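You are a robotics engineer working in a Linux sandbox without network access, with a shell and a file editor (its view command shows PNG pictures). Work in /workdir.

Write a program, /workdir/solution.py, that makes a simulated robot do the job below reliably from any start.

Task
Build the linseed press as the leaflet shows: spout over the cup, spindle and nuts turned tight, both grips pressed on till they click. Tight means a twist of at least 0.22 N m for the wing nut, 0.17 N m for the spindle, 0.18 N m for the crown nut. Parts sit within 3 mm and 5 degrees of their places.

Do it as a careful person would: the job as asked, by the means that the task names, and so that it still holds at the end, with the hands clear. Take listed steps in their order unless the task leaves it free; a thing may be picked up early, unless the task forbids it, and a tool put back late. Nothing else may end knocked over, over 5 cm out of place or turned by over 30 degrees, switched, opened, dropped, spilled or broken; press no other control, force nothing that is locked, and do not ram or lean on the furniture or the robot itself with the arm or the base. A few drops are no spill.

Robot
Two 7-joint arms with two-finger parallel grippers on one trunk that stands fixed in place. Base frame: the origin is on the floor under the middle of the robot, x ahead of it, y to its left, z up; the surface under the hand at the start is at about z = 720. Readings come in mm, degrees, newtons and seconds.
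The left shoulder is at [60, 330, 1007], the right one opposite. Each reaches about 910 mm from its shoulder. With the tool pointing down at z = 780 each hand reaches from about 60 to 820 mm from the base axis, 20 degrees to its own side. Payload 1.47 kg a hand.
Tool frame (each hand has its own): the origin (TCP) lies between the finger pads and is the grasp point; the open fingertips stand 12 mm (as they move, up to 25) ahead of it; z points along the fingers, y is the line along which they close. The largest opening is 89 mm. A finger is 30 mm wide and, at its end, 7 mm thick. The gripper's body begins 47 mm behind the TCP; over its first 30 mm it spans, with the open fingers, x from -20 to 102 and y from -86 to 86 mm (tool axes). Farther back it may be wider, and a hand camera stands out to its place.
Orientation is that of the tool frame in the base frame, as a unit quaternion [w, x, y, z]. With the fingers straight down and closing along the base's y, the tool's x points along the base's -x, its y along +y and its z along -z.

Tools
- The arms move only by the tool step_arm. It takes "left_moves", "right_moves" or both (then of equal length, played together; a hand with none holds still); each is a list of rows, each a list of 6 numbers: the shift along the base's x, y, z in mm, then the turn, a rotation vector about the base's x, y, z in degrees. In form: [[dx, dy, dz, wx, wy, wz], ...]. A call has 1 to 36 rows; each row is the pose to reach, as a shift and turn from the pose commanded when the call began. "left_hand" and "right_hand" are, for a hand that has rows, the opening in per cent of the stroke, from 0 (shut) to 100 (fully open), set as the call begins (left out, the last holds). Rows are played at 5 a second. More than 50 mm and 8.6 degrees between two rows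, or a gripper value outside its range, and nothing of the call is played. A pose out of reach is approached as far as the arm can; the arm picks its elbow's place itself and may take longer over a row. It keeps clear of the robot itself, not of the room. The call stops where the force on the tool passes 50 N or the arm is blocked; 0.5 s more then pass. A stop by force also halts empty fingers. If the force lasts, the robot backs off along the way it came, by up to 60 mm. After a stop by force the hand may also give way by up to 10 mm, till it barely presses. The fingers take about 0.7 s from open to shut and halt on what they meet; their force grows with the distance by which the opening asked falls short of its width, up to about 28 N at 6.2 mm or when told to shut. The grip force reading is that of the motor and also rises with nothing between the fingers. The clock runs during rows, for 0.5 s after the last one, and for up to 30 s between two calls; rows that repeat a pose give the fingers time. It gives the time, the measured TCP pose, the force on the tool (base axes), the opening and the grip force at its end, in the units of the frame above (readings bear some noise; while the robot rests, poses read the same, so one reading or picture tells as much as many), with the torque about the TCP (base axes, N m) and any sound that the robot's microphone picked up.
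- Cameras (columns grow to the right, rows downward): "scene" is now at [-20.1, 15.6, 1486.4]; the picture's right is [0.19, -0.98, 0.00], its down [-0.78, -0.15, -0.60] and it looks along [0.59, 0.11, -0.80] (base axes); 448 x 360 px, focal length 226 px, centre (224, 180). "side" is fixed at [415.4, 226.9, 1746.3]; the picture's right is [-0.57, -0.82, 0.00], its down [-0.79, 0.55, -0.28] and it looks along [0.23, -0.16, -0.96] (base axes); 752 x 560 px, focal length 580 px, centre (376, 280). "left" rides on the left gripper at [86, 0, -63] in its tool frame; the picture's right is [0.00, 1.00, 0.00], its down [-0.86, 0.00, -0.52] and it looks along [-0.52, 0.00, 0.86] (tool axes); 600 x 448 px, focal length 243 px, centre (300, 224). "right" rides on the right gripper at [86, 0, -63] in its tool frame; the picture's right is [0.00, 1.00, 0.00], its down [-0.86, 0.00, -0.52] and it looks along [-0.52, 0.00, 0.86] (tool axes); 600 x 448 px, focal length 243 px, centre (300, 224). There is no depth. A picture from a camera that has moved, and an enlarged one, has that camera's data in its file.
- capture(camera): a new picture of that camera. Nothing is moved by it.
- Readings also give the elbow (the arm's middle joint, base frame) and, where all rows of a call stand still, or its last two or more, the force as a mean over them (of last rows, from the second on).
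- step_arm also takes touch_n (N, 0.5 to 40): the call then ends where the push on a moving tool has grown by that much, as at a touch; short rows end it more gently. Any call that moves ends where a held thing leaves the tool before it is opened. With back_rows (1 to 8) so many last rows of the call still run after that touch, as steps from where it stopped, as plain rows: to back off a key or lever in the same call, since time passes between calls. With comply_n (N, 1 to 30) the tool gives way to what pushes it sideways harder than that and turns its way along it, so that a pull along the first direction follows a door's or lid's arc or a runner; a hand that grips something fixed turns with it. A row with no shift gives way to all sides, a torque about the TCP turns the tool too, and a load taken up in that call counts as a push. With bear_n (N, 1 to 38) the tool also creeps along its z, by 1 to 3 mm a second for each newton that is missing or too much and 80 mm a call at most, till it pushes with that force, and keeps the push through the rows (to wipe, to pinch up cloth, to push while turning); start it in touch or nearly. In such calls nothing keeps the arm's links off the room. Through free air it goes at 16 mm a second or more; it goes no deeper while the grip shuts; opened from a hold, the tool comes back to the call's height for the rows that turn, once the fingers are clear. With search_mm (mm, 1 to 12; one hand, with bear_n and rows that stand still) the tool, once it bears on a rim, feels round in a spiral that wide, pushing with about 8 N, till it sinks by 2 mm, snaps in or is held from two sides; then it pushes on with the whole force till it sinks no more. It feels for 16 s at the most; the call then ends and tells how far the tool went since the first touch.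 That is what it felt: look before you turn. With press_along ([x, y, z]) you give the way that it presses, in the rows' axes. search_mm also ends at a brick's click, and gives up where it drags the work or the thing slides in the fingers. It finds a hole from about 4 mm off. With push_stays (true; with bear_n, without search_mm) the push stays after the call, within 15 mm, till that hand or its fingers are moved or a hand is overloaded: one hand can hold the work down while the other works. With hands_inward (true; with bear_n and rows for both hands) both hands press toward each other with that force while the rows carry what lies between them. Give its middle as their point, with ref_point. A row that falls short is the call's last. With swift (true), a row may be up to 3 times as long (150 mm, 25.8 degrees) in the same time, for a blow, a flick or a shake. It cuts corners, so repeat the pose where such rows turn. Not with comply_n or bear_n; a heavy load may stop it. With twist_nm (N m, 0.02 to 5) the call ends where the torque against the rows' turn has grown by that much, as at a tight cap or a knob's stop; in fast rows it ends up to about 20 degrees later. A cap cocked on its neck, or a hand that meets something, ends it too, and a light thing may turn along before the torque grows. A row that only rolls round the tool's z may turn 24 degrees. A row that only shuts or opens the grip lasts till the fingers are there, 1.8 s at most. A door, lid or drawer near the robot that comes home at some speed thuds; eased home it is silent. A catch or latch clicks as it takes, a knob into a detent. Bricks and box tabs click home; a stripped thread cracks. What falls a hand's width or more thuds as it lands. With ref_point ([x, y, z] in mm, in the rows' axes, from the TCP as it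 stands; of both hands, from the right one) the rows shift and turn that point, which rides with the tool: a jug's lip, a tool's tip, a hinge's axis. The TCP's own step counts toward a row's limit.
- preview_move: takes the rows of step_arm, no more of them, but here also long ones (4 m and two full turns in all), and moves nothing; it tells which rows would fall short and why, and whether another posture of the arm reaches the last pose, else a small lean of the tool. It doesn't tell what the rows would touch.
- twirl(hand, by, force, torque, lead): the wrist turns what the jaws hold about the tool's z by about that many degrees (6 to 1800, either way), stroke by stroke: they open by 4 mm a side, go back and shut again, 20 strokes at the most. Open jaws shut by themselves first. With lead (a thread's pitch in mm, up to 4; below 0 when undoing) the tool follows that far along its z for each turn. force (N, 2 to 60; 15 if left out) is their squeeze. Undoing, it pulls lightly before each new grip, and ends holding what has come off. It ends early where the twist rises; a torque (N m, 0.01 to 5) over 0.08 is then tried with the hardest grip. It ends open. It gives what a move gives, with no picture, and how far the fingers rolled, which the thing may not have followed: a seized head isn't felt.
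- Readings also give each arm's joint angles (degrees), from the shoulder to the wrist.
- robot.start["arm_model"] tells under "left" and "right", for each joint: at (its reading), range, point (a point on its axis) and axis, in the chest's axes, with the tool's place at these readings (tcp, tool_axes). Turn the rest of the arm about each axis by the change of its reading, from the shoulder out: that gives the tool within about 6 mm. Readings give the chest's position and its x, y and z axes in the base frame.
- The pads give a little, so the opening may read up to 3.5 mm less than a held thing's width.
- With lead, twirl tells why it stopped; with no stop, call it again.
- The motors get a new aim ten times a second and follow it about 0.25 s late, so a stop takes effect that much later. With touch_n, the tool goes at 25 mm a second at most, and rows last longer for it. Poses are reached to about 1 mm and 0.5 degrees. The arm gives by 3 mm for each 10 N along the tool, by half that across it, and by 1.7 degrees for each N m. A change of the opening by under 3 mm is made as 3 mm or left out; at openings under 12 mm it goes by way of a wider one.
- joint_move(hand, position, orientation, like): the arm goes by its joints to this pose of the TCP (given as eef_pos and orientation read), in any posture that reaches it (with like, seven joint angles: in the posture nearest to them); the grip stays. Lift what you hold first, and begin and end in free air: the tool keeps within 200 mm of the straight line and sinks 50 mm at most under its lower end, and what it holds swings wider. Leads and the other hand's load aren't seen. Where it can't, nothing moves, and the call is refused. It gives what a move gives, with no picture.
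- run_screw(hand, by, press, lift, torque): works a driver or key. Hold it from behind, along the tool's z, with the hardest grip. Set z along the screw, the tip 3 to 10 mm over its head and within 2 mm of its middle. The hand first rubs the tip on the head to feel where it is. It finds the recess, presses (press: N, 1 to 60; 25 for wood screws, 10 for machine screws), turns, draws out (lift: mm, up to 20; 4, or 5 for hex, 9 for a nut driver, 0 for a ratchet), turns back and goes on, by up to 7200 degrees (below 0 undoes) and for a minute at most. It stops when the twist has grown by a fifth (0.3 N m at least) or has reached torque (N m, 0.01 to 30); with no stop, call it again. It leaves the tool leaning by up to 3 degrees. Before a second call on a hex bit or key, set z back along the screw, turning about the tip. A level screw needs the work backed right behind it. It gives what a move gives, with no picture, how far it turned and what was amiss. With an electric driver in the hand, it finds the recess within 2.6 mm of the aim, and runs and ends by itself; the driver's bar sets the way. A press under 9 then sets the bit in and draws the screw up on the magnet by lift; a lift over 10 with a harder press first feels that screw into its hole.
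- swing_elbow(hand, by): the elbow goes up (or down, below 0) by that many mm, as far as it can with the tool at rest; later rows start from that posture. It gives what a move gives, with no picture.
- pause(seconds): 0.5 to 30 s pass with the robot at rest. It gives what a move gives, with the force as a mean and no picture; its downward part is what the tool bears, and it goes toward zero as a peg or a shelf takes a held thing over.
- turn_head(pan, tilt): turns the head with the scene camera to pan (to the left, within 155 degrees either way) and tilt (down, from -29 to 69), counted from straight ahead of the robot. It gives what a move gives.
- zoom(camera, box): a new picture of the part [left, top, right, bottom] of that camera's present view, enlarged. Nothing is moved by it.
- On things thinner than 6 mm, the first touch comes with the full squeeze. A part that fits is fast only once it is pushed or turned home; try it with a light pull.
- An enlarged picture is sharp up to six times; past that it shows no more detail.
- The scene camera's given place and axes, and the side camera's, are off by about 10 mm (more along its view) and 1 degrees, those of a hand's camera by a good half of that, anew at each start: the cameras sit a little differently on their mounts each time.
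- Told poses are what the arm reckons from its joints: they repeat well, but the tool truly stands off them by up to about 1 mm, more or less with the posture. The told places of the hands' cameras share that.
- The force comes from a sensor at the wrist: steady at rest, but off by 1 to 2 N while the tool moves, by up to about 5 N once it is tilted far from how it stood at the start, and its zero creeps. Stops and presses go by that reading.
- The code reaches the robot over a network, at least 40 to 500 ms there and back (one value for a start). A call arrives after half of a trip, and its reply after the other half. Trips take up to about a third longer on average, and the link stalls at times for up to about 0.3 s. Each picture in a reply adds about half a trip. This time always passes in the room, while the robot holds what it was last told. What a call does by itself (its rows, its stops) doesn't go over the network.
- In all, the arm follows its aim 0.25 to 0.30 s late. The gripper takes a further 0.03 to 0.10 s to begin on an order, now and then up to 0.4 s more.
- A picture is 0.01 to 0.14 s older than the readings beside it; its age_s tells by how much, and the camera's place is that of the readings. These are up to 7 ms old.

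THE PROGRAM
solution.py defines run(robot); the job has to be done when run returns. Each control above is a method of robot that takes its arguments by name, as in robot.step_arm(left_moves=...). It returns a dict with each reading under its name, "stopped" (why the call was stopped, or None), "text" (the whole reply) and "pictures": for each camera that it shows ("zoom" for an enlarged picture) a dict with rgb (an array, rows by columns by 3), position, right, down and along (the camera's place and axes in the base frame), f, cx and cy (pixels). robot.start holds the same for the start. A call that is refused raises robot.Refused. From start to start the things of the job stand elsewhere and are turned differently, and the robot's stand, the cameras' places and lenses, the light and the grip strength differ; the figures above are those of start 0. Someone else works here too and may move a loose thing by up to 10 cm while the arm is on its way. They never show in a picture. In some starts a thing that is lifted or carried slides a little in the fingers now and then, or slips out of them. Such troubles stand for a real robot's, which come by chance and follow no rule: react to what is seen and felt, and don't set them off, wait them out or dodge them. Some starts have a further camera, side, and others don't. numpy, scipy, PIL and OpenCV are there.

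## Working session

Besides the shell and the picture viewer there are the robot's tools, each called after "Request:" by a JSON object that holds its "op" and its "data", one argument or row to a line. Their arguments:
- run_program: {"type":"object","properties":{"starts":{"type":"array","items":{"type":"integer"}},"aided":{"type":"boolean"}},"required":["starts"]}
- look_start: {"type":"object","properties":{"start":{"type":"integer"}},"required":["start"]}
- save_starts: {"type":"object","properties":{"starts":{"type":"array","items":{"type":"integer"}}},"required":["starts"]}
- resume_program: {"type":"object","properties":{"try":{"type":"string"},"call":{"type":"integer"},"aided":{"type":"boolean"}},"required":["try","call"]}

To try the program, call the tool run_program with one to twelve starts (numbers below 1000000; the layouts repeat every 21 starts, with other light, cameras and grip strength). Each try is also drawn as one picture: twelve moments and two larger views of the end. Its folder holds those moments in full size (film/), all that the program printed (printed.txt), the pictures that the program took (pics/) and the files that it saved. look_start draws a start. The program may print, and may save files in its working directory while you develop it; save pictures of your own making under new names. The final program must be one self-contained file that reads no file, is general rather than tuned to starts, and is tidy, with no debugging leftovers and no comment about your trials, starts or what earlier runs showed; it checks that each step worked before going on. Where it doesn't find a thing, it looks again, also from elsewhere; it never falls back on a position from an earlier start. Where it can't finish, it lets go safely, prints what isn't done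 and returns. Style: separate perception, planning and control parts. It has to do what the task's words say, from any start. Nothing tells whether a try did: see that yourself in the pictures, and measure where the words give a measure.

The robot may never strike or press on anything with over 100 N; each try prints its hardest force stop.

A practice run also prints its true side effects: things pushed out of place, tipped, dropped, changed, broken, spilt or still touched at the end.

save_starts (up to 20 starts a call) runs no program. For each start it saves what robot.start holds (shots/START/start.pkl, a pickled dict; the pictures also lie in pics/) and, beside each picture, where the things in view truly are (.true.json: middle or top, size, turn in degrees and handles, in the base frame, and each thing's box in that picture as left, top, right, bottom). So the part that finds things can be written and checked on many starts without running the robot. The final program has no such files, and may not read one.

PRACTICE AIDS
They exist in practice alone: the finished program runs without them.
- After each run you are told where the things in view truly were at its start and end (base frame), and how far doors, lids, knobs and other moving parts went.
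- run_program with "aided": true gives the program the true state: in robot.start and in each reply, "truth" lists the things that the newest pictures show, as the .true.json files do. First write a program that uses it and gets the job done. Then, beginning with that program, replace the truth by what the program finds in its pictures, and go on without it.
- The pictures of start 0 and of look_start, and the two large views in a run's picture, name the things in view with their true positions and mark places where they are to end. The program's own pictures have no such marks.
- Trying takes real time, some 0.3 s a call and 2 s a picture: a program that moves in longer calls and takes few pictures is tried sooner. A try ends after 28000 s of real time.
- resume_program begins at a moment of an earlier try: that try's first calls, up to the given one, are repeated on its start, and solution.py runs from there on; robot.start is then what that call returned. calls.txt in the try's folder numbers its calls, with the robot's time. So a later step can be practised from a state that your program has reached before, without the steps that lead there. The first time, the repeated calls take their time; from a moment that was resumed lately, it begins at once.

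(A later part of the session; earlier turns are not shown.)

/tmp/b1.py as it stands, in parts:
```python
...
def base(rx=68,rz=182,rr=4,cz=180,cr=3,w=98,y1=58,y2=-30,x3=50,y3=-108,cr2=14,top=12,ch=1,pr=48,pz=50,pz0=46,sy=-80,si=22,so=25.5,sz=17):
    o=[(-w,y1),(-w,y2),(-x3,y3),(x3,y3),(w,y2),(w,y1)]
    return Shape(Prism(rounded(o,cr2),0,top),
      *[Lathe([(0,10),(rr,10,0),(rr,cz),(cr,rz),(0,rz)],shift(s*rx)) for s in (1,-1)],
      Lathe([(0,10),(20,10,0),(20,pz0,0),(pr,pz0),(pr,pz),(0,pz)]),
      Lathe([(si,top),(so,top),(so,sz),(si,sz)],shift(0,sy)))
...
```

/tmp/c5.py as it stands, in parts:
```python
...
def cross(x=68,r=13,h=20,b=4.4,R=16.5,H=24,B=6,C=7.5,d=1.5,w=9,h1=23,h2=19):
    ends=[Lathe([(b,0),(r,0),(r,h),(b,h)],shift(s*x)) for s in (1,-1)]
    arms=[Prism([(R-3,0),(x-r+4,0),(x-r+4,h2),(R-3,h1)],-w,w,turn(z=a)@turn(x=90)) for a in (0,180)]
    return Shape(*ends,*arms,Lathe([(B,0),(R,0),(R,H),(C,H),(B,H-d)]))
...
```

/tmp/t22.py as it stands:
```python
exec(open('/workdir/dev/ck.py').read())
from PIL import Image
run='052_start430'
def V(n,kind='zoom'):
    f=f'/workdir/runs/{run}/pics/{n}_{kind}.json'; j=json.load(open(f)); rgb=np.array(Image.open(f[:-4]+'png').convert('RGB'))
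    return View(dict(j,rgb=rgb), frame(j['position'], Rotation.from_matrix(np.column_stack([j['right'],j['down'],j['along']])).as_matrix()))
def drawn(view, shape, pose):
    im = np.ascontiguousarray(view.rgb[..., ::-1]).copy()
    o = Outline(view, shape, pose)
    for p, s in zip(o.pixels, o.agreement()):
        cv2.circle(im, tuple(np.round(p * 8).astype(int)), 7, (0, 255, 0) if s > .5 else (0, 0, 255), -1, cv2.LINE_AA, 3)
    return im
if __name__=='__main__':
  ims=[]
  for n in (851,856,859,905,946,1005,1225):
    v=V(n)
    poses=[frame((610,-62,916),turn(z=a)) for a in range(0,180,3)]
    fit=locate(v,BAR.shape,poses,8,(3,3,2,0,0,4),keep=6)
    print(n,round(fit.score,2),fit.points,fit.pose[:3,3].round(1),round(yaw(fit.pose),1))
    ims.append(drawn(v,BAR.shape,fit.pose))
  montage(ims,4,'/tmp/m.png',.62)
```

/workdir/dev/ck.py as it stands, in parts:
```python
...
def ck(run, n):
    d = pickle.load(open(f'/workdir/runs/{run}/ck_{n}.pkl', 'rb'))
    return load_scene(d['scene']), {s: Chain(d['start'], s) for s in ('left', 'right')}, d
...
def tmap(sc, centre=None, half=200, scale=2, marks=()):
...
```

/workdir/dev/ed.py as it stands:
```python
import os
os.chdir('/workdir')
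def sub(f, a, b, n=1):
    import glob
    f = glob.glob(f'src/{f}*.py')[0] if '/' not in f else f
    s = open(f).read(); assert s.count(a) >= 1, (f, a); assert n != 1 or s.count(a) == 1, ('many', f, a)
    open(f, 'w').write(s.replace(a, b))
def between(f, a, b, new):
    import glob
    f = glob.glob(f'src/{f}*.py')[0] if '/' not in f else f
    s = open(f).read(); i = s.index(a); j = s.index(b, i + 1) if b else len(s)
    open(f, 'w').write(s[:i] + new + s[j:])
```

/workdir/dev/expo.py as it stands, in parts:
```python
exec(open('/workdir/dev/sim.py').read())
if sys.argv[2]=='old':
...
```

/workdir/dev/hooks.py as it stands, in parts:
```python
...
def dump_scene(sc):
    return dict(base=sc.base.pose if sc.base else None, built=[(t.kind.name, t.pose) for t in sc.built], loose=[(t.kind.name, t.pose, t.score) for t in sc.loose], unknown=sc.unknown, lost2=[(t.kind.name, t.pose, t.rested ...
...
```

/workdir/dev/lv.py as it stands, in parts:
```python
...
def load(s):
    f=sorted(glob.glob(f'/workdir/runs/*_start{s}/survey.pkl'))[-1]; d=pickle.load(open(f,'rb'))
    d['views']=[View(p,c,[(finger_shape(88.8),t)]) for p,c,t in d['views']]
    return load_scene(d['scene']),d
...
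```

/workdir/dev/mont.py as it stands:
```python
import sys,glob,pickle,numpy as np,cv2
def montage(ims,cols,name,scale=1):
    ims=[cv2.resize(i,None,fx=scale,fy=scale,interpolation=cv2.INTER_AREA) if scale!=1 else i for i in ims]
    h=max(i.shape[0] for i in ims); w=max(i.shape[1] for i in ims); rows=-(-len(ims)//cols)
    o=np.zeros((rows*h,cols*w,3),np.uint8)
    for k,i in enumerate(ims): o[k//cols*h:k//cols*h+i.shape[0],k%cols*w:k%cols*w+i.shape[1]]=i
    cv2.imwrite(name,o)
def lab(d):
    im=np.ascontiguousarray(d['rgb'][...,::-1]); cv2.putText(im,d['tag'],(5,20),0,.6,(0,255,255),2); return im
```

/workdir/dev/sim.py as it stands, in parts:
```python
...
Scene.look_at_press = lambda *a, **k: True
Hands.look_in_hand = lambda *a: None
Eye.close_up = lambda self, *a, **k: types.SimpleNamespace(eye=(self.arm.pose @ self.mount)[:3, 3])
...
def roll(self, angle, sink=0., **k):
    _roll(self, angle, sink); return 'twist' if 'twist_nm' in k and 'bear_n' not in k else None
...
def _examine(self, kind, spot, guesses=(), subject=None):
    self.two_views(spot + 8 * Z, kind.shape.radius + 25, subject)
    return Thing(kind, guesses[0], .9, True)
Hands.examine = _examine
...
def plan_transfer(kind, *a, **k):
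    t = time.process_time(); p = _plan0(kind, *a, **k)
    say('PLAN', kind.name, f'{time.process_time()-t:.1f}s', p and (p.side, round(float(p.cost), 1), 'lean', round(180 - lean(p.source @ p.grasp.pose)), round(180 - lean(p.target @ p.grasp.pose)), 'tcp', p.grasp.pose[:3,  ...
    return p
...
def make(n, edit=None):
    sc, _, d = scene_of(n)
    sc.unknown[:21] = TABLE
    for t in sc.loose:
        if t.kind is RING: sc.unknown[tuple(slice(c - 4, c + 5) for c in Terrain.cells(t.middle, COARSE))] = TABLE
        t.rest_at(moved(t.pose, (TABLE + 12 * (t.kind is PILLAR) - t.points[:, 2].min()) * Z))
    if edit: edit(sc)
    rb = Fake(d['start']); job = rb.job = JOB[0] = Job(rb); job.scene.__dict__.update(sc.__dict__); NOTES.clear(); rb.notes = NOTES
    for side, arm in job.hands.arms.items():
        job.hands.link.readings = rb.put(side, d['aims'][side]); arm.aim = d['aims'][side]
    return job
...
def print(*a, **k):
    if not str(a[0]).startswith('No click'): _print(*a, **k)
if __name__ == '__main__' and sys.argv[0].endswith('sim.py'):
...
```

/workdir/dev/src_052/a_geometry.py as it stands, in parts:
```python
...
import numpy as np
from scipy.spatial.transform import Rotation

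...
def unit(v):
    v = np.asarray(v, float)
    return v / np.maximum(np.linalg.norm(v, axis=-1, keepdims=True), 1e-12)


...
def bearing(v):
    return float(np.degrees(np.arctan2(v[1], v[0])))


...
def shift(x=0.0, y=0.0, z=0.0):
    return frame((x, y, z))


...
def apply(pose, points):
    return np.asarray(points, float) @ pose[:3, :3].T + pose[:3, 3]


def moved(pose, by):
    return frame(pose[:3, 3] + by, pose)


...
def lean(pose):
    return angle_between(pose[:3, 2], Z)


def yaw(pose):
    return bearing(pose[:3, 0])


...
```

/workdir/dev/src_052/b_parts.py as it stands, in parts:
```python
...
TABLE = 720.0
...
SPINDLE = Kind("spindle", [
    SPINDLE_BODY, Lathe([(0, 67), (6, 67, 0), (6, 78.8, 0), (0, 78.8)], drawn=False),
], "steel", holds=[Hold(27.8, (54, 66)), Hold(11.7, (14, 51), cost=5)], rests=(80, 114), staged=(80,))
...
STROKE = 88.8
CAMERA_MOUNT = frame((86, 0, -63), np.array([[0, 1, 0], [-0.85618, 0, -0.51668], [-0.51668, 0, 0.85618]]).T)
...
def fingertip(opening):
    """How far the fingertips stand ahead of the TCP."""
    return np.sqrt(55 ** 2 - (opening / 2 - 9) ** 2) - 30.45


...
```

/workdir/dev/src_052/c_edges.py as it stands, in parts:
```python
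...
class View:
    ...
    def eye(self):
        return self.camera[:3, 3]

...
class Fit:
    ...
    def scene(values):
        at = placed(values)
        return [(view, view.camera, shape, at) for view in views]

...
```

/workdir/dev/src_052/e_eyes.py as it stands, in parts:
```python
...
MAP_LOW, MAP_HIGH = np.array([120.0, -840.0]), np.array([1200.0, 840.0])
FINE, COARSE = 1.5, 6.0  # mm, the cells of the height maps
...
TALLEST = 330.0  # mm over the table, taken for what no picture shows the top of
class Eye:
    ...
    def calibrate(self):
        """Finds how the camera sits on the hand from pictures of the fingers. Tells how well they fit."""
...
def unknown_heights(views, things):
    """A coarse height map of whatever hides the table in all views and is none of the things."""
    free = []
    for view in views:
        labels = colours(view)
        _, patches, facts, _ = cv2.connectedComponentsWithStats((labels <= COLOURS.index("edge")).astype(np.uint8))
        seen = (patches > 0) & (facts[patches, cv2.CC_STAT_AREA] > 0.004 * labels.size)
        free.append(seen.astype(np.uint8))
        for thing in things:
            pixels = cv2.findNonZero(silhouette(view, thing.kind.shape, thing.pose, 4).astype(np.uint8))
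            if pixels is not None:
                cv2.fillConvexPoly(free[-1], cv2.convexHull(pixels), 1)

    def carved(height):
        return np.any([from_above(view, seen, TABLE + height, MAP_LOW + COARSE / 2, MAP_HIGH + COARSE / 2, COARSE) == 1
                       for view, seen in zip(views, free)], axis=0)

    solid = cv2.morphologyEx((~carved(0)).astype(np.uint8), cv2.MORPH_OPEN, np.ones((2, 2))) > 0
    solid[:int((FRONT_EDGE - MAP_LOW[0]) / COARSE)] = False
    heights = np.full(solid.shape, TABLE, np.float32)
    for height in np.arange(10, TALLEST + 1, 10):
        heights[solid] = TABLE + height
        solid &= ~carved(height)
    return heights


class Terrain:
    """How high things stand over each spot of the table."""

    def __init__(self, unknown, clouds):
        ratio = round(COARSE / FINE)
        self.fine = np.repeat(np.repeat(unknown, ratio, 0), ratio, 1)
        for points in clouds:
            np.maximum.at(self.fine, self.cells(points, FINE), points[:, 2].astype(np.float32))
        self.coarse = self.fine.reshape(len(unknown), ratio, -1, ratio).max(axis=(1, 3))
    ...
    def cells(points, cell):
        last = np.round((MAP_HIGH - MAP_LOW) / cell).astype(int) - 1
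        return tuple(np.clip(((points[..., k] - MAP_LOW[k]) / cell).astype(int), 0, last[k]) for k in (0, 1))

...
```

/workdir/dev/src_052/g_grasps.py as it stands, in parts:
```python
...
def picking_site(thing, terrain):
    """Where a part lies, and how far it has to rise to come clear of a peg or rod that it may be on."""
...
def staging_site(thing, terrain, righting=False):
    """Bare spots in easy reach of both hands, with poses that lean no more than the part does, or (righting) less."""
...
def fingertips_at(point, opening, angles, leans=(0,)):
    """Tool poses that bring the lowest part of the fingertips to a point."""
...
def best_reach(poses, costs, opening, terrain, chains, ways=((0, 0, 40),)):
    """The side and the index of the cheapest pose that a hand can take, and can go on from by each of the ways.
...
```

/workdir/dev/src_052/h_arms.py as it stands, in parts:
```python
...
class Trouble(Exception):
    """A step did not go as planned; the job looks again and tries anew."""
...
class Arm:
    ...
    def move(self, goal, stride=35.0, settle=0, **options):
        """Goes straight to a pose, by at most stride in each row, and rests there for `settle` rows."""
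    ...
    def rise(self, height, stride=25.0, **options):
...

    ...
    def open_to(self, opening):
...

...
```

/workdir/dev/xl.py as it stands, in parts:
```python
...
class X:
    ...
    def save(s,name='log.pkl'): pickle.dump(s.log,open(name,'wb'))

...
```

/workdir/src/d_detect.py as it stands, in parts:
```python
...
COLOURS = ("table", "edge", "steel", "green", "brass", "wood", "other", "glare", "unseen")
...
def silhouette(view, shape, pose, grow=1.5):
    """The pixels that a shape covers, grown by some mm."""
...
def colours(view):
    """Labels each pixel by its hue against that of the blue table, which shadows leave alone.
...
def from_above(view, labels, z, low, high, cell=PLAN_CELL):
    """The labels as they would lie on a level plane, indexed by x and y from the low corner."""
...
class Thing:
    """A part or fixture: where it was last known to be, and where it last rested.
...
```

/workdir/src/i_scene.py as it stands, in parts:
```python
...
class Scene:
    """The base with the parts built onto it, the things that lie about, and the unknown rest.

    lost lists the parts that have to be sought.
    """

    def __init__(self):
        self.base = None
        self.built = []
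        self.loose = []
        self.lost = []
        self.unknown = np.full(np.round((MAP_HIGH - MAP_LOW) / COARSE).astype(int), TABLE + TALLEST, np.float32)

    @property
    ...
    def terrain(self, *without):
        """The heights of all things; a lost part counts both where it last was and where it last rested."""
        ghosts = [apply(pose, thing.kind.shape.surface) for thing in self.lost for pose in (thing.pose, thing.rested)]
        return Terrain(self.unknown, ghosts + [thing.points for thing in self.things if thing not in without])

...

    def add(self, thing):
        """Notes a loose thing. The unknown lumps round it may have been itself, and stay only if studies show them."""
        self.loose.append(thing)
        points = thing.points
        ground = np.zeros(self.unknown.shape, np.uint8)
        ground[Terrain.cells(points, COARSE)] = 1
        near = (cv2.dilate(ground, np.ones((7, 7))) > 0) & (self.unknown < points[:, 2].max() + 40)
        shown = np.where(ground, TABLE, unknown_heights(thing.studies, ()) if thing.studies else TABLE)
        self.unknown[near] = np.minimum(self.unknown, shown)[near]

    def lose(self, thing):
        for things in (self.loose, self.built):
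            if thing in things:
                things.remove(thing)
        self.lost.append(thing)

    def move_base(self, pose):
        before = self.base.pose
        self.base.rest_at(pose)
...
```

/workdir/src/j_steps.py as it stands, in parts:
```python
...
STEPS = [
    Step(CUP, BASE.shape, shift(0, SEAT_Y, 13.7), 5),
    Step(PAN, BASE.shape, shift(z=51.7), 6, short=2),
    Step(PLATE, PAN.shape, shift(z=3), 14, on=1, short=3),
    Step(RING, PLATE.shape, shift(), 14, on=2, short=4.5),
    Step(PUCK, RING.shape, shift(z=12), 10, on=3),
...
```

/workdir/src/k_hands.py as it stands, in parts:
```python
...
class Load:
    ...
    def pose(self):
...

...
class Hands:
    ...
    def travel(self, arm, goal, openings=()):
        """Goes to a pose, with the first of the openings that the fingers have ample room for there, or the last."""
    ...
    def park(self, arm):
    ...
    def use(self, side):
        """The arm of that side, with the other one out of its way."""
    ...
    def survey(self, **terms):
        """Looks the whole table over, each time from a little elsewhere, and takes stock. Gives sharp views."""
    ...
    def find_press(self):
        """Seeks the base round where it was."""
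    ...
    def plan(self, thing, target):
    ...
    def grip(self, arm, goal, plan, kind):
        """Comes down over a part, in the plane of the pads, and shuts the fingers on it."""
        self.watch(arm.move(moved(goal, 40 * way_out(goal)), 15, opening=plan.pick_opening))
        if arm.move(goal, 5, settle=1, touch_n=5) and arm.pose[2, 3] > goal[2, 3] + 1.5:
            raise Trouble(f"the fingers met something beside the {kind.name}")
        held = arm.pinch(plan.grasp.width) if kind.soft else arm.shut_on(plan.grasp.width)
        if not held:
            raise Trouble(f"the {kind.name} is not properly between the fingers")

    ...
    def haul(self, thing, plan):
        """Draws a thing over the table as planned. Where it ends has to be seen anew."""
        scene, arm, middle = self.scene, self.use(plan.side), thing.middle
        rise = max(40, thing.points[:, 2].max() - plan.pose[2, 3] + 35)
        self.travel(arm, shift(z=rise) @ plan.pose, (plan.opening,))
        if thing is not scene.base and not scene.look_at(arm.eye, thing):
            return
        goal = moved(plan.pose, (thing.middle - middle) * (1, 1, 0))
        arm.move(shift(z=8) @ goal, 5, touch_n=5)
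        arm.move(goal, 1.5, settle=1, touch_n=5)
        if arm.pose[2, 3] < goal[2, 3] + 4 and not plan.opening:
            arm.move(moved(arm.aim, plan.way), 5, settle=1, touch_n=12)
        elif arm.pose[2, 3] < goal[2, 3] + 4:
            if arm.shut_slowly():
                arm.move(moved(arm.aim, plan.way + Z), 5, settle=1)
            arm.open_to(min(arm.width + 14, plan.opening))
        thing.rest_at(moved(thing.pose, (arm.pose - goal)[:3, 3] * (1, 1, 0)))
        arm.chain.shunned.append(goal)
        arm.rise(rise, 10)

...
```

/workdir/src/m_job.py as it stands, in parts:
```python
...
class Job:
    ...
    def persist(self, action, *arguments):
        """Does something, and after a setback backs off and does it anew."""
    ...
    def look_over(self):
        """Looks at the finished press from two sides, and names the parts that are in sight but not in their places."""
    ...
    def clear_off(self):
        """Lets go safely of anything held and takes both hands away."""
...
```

```bash
cd /workdir && cat > /tmp/e1.py <<'EOF'
exec(open('/workdir/dev/ed.py').read())
sub('a_', "from scipy.spatial.transform", "from scipy.ndimage import binary_opening\nfrom scipy.spatial.transform")
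sub('e_', "    solid = cv2.morphologyEx((~carved(0)).astype(np.uint8), cv2.MORPH_OPEN, np.ones((2, 2))) > 0\n",
          "    solid = binary_opening(~carved(0), np.ones((2, 2)))\n")
sub('e_', "class Terrain:", '''def clutter_round(thing):
    """A fine map of where the table is bare in none of a thing's studies, and hidden by something unknown in some."""
    bare, seen = np.zeros((2, *np.round((MAP_HIGH - MAP_LOW) / FINE).astype(int)), bool)
    for view in thing.studies:
        labels = colours(view)
        labels[silhouette(view, thing.kind.shape, thing.pose, 2.5)] = COLOURS.index("unseen")
        ground = from_above(view, labels, TABLE, MAP_LOW + FINE / 2, MAP_HIGH + FINE / 2, FINE)
        bare |= ground <= COLOURS.index("edge")
        seen |= ground != COLOURS.index("unseen")
    return seen & ~bare


class Terrain:''')
between('i_', "    def add(self, thing):", "    def lose(self", '''    def add(self, thing):
        """Notes a loose thing. What was seen or felt round it may have been itself, and stays only if studied."""
        self.loose.append(thing)
        points, clutter = thing.points, clutter_round(thing)
        ground = np.zeros(self.unknown.shape, np.uint8)
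        ground[Terrain.cells(points, COARSE)] = 1
        near = (cv2.dilate(ground, np.ones((7, 7))) > 0) & (self.unknown < points[:, 2].max() + 40)
        covered = cv2.resize(clutter.astype(np.float32), near.shape[::-1], interpolation=cv2.INTER_AREA)
        self.unknown[near & (covered < 0.5)] = TABLE
        self.felt = self.felt[clutter[Terrain.cells(self.felt, FINE)]]

    def feel(self, tool, opening):
        """Takes the table round the fingertips as built up to them."""
        patch = np.mgrid[-24:25:FINE, -24:25:FINE, 2:3].reshape(3, -1).T
        tips = apply(tool, [(0, side * (opening / 2 + 4), fingertip(opening)) for side in (-1, 1)])
        self.felt = np.vstack([self.felt, *(tip + patch for tip in tips)])

''')
sub('i_', "    lost lists the parts that have to be sought.\n", "    lost lists the parts that have to be sought. felt holds points on top of what the fingers have met.\n")
sub('i_', "        self.lost = []\n", "        self.lost = []\n        self.felt = np.zeros((0, 3))\n")
sub('i_', "        return Terrain(self.unknown, ghosts + [thing.points for thing in self.things if thing not in without])",
          "        known = [thing.points for thing in self.things if thing not in without]\n        return Terrain(self.unknown, [self.felt, *ghosts, *known])")
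sub('k_', '''goal[2, 3] + 1.5:
            raise Trouble(f"the fingers met''', '''goal[2, 3] + 1.5:
            self.scene.feel(arm.pose, arm.width)
            raise Trouble(f"the fingers met''')
EOF
python3 /tmp/e1.py && cat dev/ck.py && ls runs/027_start9/pics | head -60 | tr '\n' ' '; head -50 runs/027_start9/calls.txt | tr '\n' ';'
```

```text
import sys, os, pickle, types
os.chdir('/tmp')
import glob
src = ''.join(open(f).read() for f in sorted(glob.glob('/workdir/src/*.py')))
exec(compile(src + open('/workdir/dev/hooks.py').read(), 'all', 'exec'))
def ck(run, n):
    d = pickle.load(open(f'/workdir/runs/{run}/ck_{n}.pkl', 'rb'))
    return load_scene(d['scene']), {s: Chain(d['start'], s) for s in ('left', 'right')}, d
sys.path.insert(0,'/workdir/dev')
from mont import montage
def tmap(sc, centre=None, half=200, scale=2, marks=()):
    h = sc.terrain().fine - TABLE
    im = cv2.applyColorMap((255*np.sqrt(np.clip(h/330,0,1))).astype(np.uint8), cv2.COLORMAP_TURBO)
    u = np.repeat(np.repeat(sc.unknown > TABLE, 4, 0), 4, 1); im[u] = im[u] * 0.6 + 90
    for p in marks:
        i, j = Terrain.cells(np.array(p), FINE); cv2.circle(im, (int(j), int(i)), 14, (255,255,255), 1)
    if centre is not None:
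        i, j = Terrain.cells(np.array(centre), FINE); n = int(half/FINE); im = cv2.copyMakeBorder(im, n, n, n, n, cv2.BORDER_CONSTANT)[i:i+2*n, j:j+2*n]
    return cv2.resize(np.ascontiguousarray(im[::-1, ::-1]), None, fx=scale, fy=scale, interpolation=cv2.INTER_NEAREST if scale >= 1 else cv2.INTER_AREA)
1 1.3 s step_arm;2 2.5 s step_arm;3 6.3 s joint_move;4 7.8 s step_arm;5 7.9 s zoom;6 9.2 s step_arm;7 9.4 s zoom;8 10.8 s step_arm;9 10.9 s zoom;10 11.2 s zoom;11 12.6 s step_arm;12 12.7 s zoom;13 13.0 s zoom;14 13.7 s zoom;15 13.9 s zoom;16 14.2 s zoom;17 14.4 s zoom;18 14.7 s capture;19 18.7 s joint_move;20 20.2 s step_arm;21 20.4 s zoom;22 21.7 s step_arm;23 21.9 s zoom;24 23.2 s step_arm;25 23.4 s zoom;26 23.7 s zoom;27 25.1 s step_arm;28 25.2 s zoom;29 25.5 s zoom;30 26.2 s zoom;31 26.4 s zoom;32 26.7 s zoom;33 27.0 s zoom;34 27.3 s capture;35 29.6 s joint_move;36 29.8 s zoom;37 30.0 s zoom;38 30.3 s zoom;39 30.5 s zoom;40 30.8 s capture;41 33.0 s joint_move;42 33.2 s zoom;43 33.4 s zoom;44 33.7 s zoom;45 34.0 s zoom;46 34.3 s capture;47 52.0 s joint_move;48 54.2 s joint_move;49 55.7 s step_arm;50 55.9 s zoom;ls: cannot access 'runs/027_start9/pics': No such file or directory
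```

```bash
cd /workdir && python3 - <<'EOF'
exec(open('/workdir/dev/ed.py').read())
sub('dev/sim.py', "    sc.unknown[:21] = TABLE\n", "    u = np.roll(sc.unknown, (-1, -1), (0, 1)); sc.unknown = np.where(u > TABLE, np.maximum(u, sc.unknown), TABLE).astype(np.float32)\n    sc.unknown[:21] = TABLE\n")
sub('dev/sim.py', "    return Thing(kind, guesses[0], .9, True)", "    return Thing(kind, guesses[0], .9)")
EOF
dev/simall 0,1,2,3,4,5 6,7,8,9,10; df -h /workdir | tail -1
```

```text
Traceback (most recent call last):
  File "/workdir/dev/sim.py", line 129, in <module>
    for n in sys.argv[1].split(,): simulate(int(n))
                                     ~~~~~~~~^^^^^^^^
  File "/workdir/dev/sim.py", line 113, in simulate
    try: job.do(step)
         ~~~~~~^^^^^^
  File "all", line 2999, in do
  File "all", line 2902, in persist
  File "all", line 2987, in attempt
  File "all", line 2747, in insert
  File "all", line 2719, in centre
TypeError: <lambda>() got an unexpected keyword argument least
Traceback (most recent call last):
  File "/workdir/dev/sim.py", line 129, in <module>
    for n in sys.argv[1].split(,): simulate(int(n))
                                     ~~~~~~~~^^^^^^^^
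  File "/workdir/dev/sim.py", line 113, in simulate
    try: job.do(step)
         ~~~~~~^^^^^^
  File "all", line 2999, in do
  File "all", line 2902, in persist
  File "all", line 2987, in attempt
  File "all", line 2747, in insert
  File "all", line 2719, in centre
TypeError: <lambda>() got an unexpected keyword argument least
/dev/vda        252G   13G   69G  16% /
```

```bash
cd /workdir && sed -i 's/^Hands.look_in_hand = lambda \*a: None/Hands.look_in_hand = lambda *a, **k: None/' dev/sim.py && dev/simall 0,1,2,3,4,5 6,7,8,9,10
```

```text
The wing nut is tight at 0.50 N m.
The wing nut is tight at 0.50 N m.
The spindle is tight at 0.50 N m.
The crown nut is tight at 0.50 N m.
1 26s []
The wing nut is tight at 0.50 N m.
The wing nut is tight at 0.50 N m.
The spindle is tight at 0.50 N m.
The crown nut is tight at 0.50 N m.
2 39s [grip right lean 51 at [-22.0, -18.0, 20.0] way [-49.0, -11.0, -0.0], draw_near15:spindle]
The wing nut is tight at 0.50 N m.
The wing nut is tight at 0.50 N m.
The spindle is tight at 0.50 N m.
The crown nut is tight at 0.50 N m.
3 28s []
The wing nut is tight at 0.50 N m.
The wing nut is tight at 0.50 N m.
The spindle is tight at 0.50 N m.
The crown nut is tight at 0.50 N m.
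4 31s [move_aside15:spindle, move_aside19:grip]
The wing nut is tight at 0.50 N m.
The wing nut is tight at 0.50 N m.
The spindle is tight at 0.50 N m.
The crown nut is tight at 0.50 N m.
5 27s [move_aside19:grip]
The wing nut is tight at 0.50 N m.
The wing nut is tight at 0.50 N m.
The spindle is tight at 0.50 N m.
The crown nut is tight at 0.50 N m.
6 51s [rake right lean 45 at [-31.0, 87.0, 20.0] way [-69.0, -41.0, -0.0], draw_near10:crosshead]
The wing nut is tight at 0.50 N m.
The wing nut is tight at 0.50 N m.
The spindle is tight at 0.50 N m.
The crown nut is tight at 0.50 N m.
7 41s [move_aside1:pan, move_aside15:spindle, move_aside19:grip]
The wing nut is tight at 0.50 N m.
The wing nut is tight at 0.50 N m.
The spindle is tight at 0.50 N m.
The crown nut is tight at 0.50 N m.
8 32s [move_aside19:grip]
The wing nut is tight at 0.50 N m.
The wing nut is tight at 0.50 N m.
The spindle is tight at 0.50 N m.
The crown nut is tight at 0.50 N m.
9 35s [detour9:1/0.0s, move_aside16:bar]
The wing nut is tight at 0.50 N m.
The wing nut is tight at 0.50 N m.
The spindle is tight at 0.50 N m.
The crown nut is tight at 0.50 N m.
10 45s [rake right lean 30 at [16.0, -12.0, 21.0] way [-39.0, -9.0, -0.0], draw_near15:spindle, move_aside15:spindle, move_aside19:grip]
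```

```bash
cd /workdir && dev/simall 11,12,13,14,15 16,17,18,19,20
```

```text
The crown nut is tight at 0.50 N m.
12 34s [grip right lean 0 at [-65.0, -31.0, 56.0] way [-48.0, -11.0, -0.0], move_aside19:grip]
The wing nut is tight at 0.50 N m.
The wing nut is tight at 0.50 N m.
The spindle is tight at 0.50 N m.
The crown nut is tight at 0.50 N m.
13 30s [move_aside0:grip, move_aside1:pan]
The wing nut is tight at 0.50 N m.
The wing nut is tight at 0.50 N m.
The spindle is tight at 0.50 N m.
The crown nut is tight at 0.50 N m.
14 31s [move_aside19:grip]
The wing nut is tight at 0.50 N m.
The wing nut is tight at 0.50 N m.
The spindle is tight at 0.50 N m.
The crown nut is tight at 0.50 N m.
15 28s [move_aside0:grip]
The wing nut is tight at 0.50 N m.
The wing nut is tight at 0.50 N m.
The spindle is tight at 0.50 N m.
The crown nut is tight at 0.50 N m.
16 27s []
The wing nut is tight at 0.50 N m.
The wing nut is tight at 0.50 N m.
The spindle is tight at 0.50 N m.
The crown nut is tight at 0.50 N m.
17 36s [move_aside0:grip, move_aside16:bar]
The wing nut is tight at 0.50 N m.
The wing nut is tight at 0.50 N m.
The spindle is tight at 0.50 N m.
The crown nut is tight at 0.50 N m.
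18 35s [grip right lean 25 at [4.0, 0.0, 18.0] way [-0.0, -0.0, -0.0], draw_near0:spindle, move_aside1:spindle]
The wing nut is tight at 0.50 N m.
The wing nut is tight at 0.50 N m.
The spindle is tight at 0.50 N m.
The crown nut is tight at 0.50 N m.
19 30s [grip right lean 30 at [-7.0, -5.0, 22.0] way [-97.0, 25.0, -0.0], draw_near14:wing nut, move_aside19:grip]
Traceback (most recent call last):
  File "/workdir/dev/sim.py", line 129, in <module>
    for n in sys.argv[1].split(,): simulate(int(n))
                                     ~~~~~~~~^^^^^^^^
  File "/workdir/dev/sim.py", line 107, in simulate
    job = make(n, edit); t = time.process_time()
  File "/workdir/dev/sim.py", line 95, in make
    sc, _, d = scene_of(n)
               ~~~~~~~~^^^
  File "/workdir/dev/sim.py", line 93, in scene_of
    return ck(f{"027" if n < 12 else "028"}_start{n}, 46)
  File "<string>", line 7, in ck
FileNotFoundError: [Errno 2] No such file or directory: /workdir/runs/028_start20/ck_46.pkl
```

```bash
cd /workdir && grep -h "^0 \|^11 " /tmp/s1.txt; sed -i "s/    if not str(a\[0\]).startswith('No click'): _print/    if not str(a[0]).startswith('No click') and 'is tight at' not in str(a[0]): _print/" dev/sim.py; for d in runs/*/; do s=${d##*start}; s=${s%/}; if [ $((s%21)) = 20 ] || [ $((s%21)) = 0 ]; then ls $d/ck_46.pkl 2>/dev/null; fi; done
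cat > /tmp/t24.py <<'EOF'
exec(open('/tmp/t22.py').read().split("if __name__")[0])
run='052_start429'
sc,ch,dd=ck('046_start219',562)
sc.loose=[t for t in sc.loose if t.kind is not SPINDLE]
old=sc.unknown.copy()
u = np.roll(sc.unknown, (-1, -1), (0, 1)); fixed = np.where(u > TABLE, np.maximum(u, sc.unknown), TABLE).astype(np.float32)
views=[V(674),V(677)]
th=Thing(SPINDLE,pickle.load(open('/tmp/sp.pkl','rb')),.7,views)
ims=[]
def plans(s2,mode):
    terrain=s2.terrain(th); first=None
    for nm,site in (('seat',STEPS[15].site(s2)),('stage',staging_site(th,terrain))):
        p=plan_transfer(SPINDLE,picking_site(th,terrain),site,terrain,ch); first=first or p
        print(mode,nm,p and (p.side,round(p.cost,1),p.grasp.width,p.grasp.pose[:3,3].round(),round(180-lean(p.source@p.grasp.pose)),p.pick_opening))
    for f in (drag,rake):
        h=f(th,s2.terrain,ch); print(mode,f.__name__,h and (h.side,h.pose[:3,3].round(),h.opening,h.way.round()))
    return first
for mode,un in (('fixed',fixed),('old',old)):
    s2=copy.deepcopy(sc); s2.base,s2.built=sc.base,sc.built; s2.loose=list(sc.loose); s2.unknown=un.copy()
    s2.add(th); ims.append(tmap(s2,th.middle,120,3))
    p=plans(s2,mode)
    if p and mode=='old':
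        s2.feel(shift(z=14)@p.source@p.grasp.pose,p.pick_opening); s2.loose.remove(th); s2.add(th); print(len(s2.felt))
        ims.append(tmap(s2,th.middle,120,3)); plans(s2,mode+' felt')
cv2.imwrite('/tmp/m.png',np.hstack(ims))
EOF
python3 /tmp/t24.py
```

```text
11 40s ['rake right lean 30 at [-43.0, 17.0, 31.0] way [-78.0, -16.0, -0.0]', 'draw_near1:pan', 'move_aside1:pan', 'grip right lean 60 at [-12.0, 3.0, 18.0] way [0.0, 0.0, 0.0]', 'draw_near14:wing nut', 'move_aside19:grip']
runs/013_start0//ck_46.pkl
runs/027_start0//ck_46.pkl
runs/029_start0//ck_46.pkl
runs/039_start42//ck_46.pkl
runs/040_start63//ck_46.pkl
runs/045_start210//ck_46.pkl
runs/046_start210//ck_46.pkl
runs/046_start230//ck_46.pkl
runs/049_start315//ck_46.pkl
fixed seat None
fixed stage ('right', np.float64(20.0), 27.8, array([-15.,   0.,  63.]), 12, np.float64(43.8))
fixed drag ('right', array([ 654., -287.,  752.]), np.float64(43.8), array([-93.,  36.,  -0.]))
fixed rake ('right', array([ 696., -283.,  751.]), 0, array([-93.,  36.,  -0.]))
old seat None
old stage ('right', np.float64(19.0), 27.8, array([-15.,   0.,  63.]), 12, np.float64(43.8))
old drag ('right', array([ 654., -287.,  752.]), np.float64(43.8), array([-93.,  36.,  -0.]))
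old rake ('right', array([ 647., -317.,  764.]), 0, array([12., 99., -0.]))
82
old felt seat None
old felt stage None
old felt drag None
old felt rake ('right', array([ 647., -317.,  764.]), 0, array([12., 99., -0.]))
```

View /tmp/m.png

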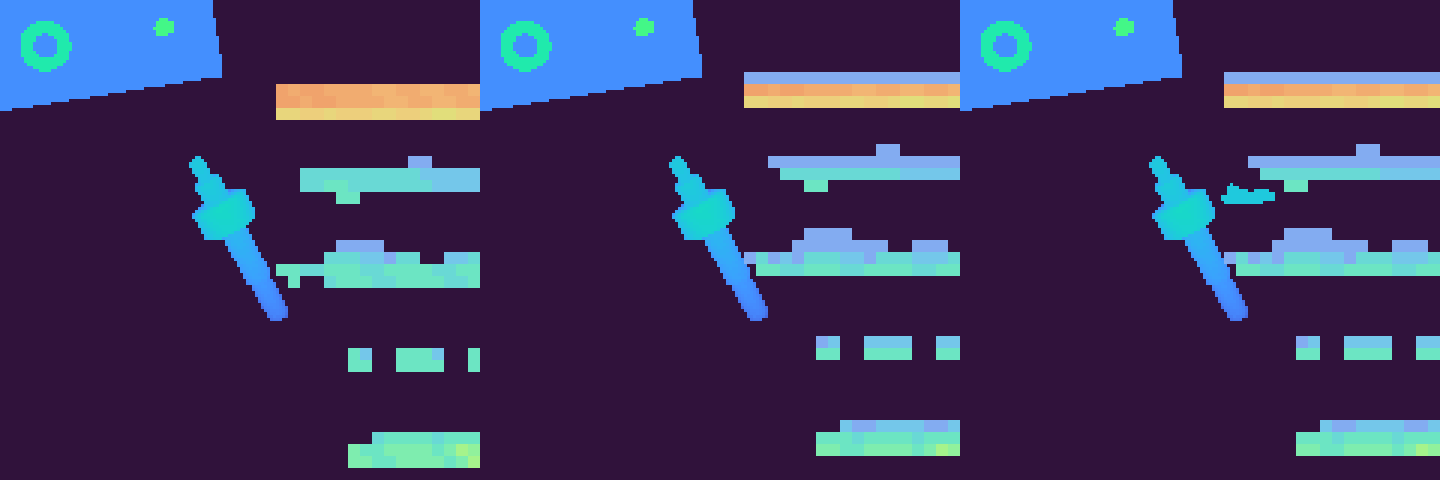

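```bash
cd /workdir && cat > /tmp/e2.py <<'EOF'
exec(open('/workdir/dev/ed.py').read())
sub('i_', "    lost lists the parts that have to be sought. felt holds points on top of what the fingers have met.\n",
 "    lost lists the parts that have to be sought. snags holds points round the spots where the fingers have met\n    something, and felt those of them under which the newest studies show something standing.\n")
sub('i_', "        self.felt = np.zeros((0, 3))\n", "        self.snags = self.felt = np.zeros((0, 3))\n")
sub('i_', "        self.felt = self.felt[clutter[Terrain.cells(self.felt, FINE)]]\n", "        self.felt = self.snags[clutter[Terrain.cells(self.snags, FINE)]]\n")
sub('i_', '"""Notes a loose thing. What was seen or felt round it may have been itself, and stays only if studied."""',
          '"""Notes a loose thing. The lumps round it may have been itself, and stay only where its studies show them."""')
between('i_', "    def feel(self", "    def lose(self", '''    def snag(self, tool, opening):
        """Notes that the fingertips have met something."""
        patch = np.mgrid[-36:37:FINE, -36:37:FINE, 2:3].reshape(3, -1).T
        tips = apply(tool, [(0, side * opening / 2, fingertip(opening)) for side in (-1, 1)])
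        self.snags = np.vstack([self.snags, *(tip + patch for tip in tips)])

''')
sub('k_', "self.scene.feel(arm.pose, arm.width)", "self.scene.snag(arm.pose, arm.width)")
sub('k_', '''        if arm.pose[2, 3] < goal[2, 3] + 4 and not plan.opening:
            arm.move(moved(arm.aim, plan.way), 5, settle=1, touch_n=12)
        elif arm.pose[2, 3] < goal[2, 3] + 4:
''', '''        if arm.pose[2, 3] > goal[2, 3] + 4:
            scene.snag(arm.pose, arm.width)
        elif not plan.opening:
            arm.move(moved(arm.aim, plan.way), 5, settle=1, touch_n=12)
        else:
''')
EOF
python3 /tmp/e2.py; awk 'length>120' src/*.py; sed -i 's/s2.feel(/s2.snag(/' /tmp/t24.py; python3 /tmp/t24.py | tail -5; cat dev/x.py; ls dev/../runs/052_start429/film | head -3; sed -n '655,680p' runs/052_start429/calls.txt | tr '\n' ';'
```

```text
205
old felt seat None
old felt stage None
old felt drag None
old felt rake ('right', array([ 647., -317.,  764.]), 0, array([12., 99., -0.]))
hands.survey(); print(scene.missing() and {k.name: n for k, n in scene.missing().items()})
00_0s.png
01_64s.png
02_100s.png
655 1018.4 s joint_move;656 1019.6 s step_arm;657 1019.7 s zoom;658 1024.5 s joint_move;659 1025.8 s step_arm;660 1025.9 s zoom;661 1027.3 s step_arm;662 1029.2 s step_arm;663 1030.2 s step_arm;664 1031.6 s step_arm;665 1032.7 s step_arm;666 1034.2 s joint_move;667 1035.4 s step_arm;668 1036.7 s step_arm;669 1036.7 s zoom;670 1038.9 s joint_move;671 1040.1 s step_arm;672 1040.2 s zoom;673 1044.4 s joint_move;674 1046.0 s step_arm;675 1046.1 s zoom;676 1047.6 s step_arm;677 1049.6 s step_arm;678 1050.6 s step_arm;679 1052.0 s step_arm;680 1053.0 s step_arm;
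```

Request:
{"op": "save_starts", "data": {
  "starts": [429]
}}

```text
shots/429: start.pkl, pics/000_scene.true.json, pics/000_right.true.json, pics/000_left.true.json, pics/000_side.true.json
```

```bash
cd /workdir && cat > /tmp/mkck.py <<'EOF'
exec(open('/workdir/dev/ck.py').read())
sc,ch,d=ck('046_start219',562)
print(d['done'], [t.kind.name for t in sc.loose], sc.base.pose[:3,3], yaw(sc.base.pose), d['arm'], d['load'])
sc.loose=[t for t in sc.loose if t.kind is not SPINDLE]
st=pickle.load(open('/workdir/shots/429/start.pkl','rb')); print(list(st)[:40])
new=dict(scene=dump_scene(sc), mounts={s: CAMERA_MOUNT for s in ch}, start=st, calls=680, done=15, arm='right', load=None)
pickle.dump(new,open('/workdir/runs/052_start429/ck_680.pkl','wb'))
np.save('/workdir/dev/sp.npy', pickle.load(open('/tmp/sp.pkl','rb')))
for t in json.load(open('/workdir/shots/429/pics/000_side.true.json')) if 1 else ():
    if 'base' in str(t)[:60]: print(t)
EOF
python3 /tmp/mkck.py
cat > dev/x.py <<'EOF'
def main(job=job, hands=hands, scene=scene):
    for arm in hands.arms.values():
        arm.rise(60); hands.park(arm); arm.open_to(STROKE)
    for arm in hands.arms.values():
        arm.eye.calibrate()
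    hands.find_press(); hands.find_press()
    scene.unknown[:] = TABLE + TALLEST
    hands.survey(except_for=SPINDLE)
    scene.lost = [Thing(SPINDLE, np.load('/workdir/dev/sp.npy'))]
    job.run()
    if job.done < 20: return
    def yaws(): return [round(yaw(scene.built[k].pose), 1) for k in (15, 16)]
    print('yaws', yaws())
    grip = scene.built[-1]; axis = scene.built[15].pose[:3, 3]
    r = (grip.pose[:3, 3] - axis) * (1, 1, 0); t = unit(np.cross(Z, r))
    poses = fingertips_at(grip.pose[:3, 3] + 12 * Z - t * 31, 0, (bearing(t) + 90, bearing(t) - 90))
    side, k = best_reach(poses, 0, 0, scene.terrain(), hands.chains)
    arm = hands.use(side); hands.travel(arm, shift(z=50) @ poses[k], (0,)); arm.move(poses[k], 10)
    arm.move(moved(arm.aim, t * 17), 1.5, touch_n=25); arm.move(moved(arm.aim, -t * 12)); arm.rise(60)
    job.persist(job.fitter.retighten)
    print('yaws', yaws())
    job.look_over(); job.clear_off()
main()
EOF
./mk '{"resume":"052_start429/ck_680.pkl","script":"x.py","troubles":14,"judge":1}'
```

```text
15 ['bar', 'crown nut', 'spindle', 'grip', 'rack', 'grip'] [611.14  44.47 720.5 ] -90.03082990746925 right None
['stopped', 'text', 't', 'left_eef_pos', 'left_orientation', 'left_contact_force', 'left_moment', 'left_gripper_width', 'left_gripper_force', 'left_joint angles', 'left_elbow', 'right_eef_pos', 'right_orientation', 'right_contact_force', 'right_moment', 'right_gripper_width', 'right_gripper_force', 'right_joint angles', 'right_elbow', 'chest position', 'chest axes', 'head pan, tilt', 'pictures', 'arm_model']
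```

Request:
{"op": "resume_program", "data": {
  "try": "052_start429",
  "call": 680,
  "aided": true
}}

```text
start 429: the program ran to its end; ended at 1946 s after 570 calls; force stops 0; side effects: none; picture: runs/054_start429/film.png
truly, at the start (base frame, mm): press base middle [587.0, 45.0, 811.0], turned -90.0 degrees; catch cup middle [585.0, 199.0, 736.0], turned -116.0 degrees; drip pan middle [755.0, 230.0, 729.0], turned -41.0 degrees; drain plate middle [517.0, 275.0, 726.0], turned -5.0 degrees; cage ring middle [661.0, 412.0, 731.0], turned 70.0 degrees; cage ring middle [379.0, 370.0, 731.0], turned 55.0 degrees; cage ring middle [762.0, 408.0, 731.0], turned -124.0 degrees; linseed puck middle [617.0, 293.0, 732.0], turned -39.0 degrees; press piston middle [720.0, 27.0, 738.0], turned -134.0 degrees; crosshead middle [651.0, -191.0, 732.0], turned -81.0 degrees; pillar middle [733.0, -137.0, 794.0], turned -81.0 degrees; thick washer middle [747.0, -75.0, 723.0], turned -157.0 degrees; pillar middle [751.0, -256.0, 794.0], turned -81.0 degrees; thick washer middle [353.0, -317.0, 723.0], turned 148.0 degrees; turning bar middle [783.0, 41.0, 734.0], turned -90.0 degrees; wing nut middle [464.0, -125.0, 730.0], turned -105.0 degrees
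truly, at the end (base frame, mm): press base middle [587.0, 45.0, 811.0], turned -90.0 degrees; catch cup middle [534.0, 45.0, 751.0], turned -117.0 degrees; drip pan middle [601.0, 45.0, 781.0], turned -90.0 degrees; drain plate middle [613.0, 44.0, 782.0], turned -16.0 degrees; cage ring middle [612.0, 45.0, 805.0], turned 10.0 degrees; cage ring middle [613.0, 45.0, 787.0], turned 40.0 degrees; cage ring middle [612.0, 45.0, 823.0], turned 178.0 degrees; linseed puck middle [613.0, 45.0, 800.0], turned -59.0 degrees; press piston middle [613.0, 45.0, 830.0], turned -133.0 degrees; crosshead middle [613.0, 45.0, 872.0], turned -90.0 degrees; pillar middle [613.0, 113.0, 797.0], turned -48.0 degrees; thick washer middle [613.0, 113.0, 881.0], turned -138.0 degrees; pillar middle [612.0, -23.0, 797.0], turned -45.0 degrees; thick washer middle [613.0, -23.0, 881.0], turned 163.0 degrees; turning bar middle [613.0, 45.0, 930.0], turned 105.0 degrees; wing nut middle [612.0, -23.0, 894.0], turned -172.0 degrees
The press is built.
yaws [-71.8, -75.4]
yaws [-71.8, -75.0]
The press is built.
off 1.4 1.0 0.0 0.0 1.0 1.0
done 20 calls 1249 cpu 66 wall 3678 ['897:crown nut slipped out', '916:crown nut is not', '974:crown nut does not', '987:crown nut does not', '998:crown nut does not']
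```

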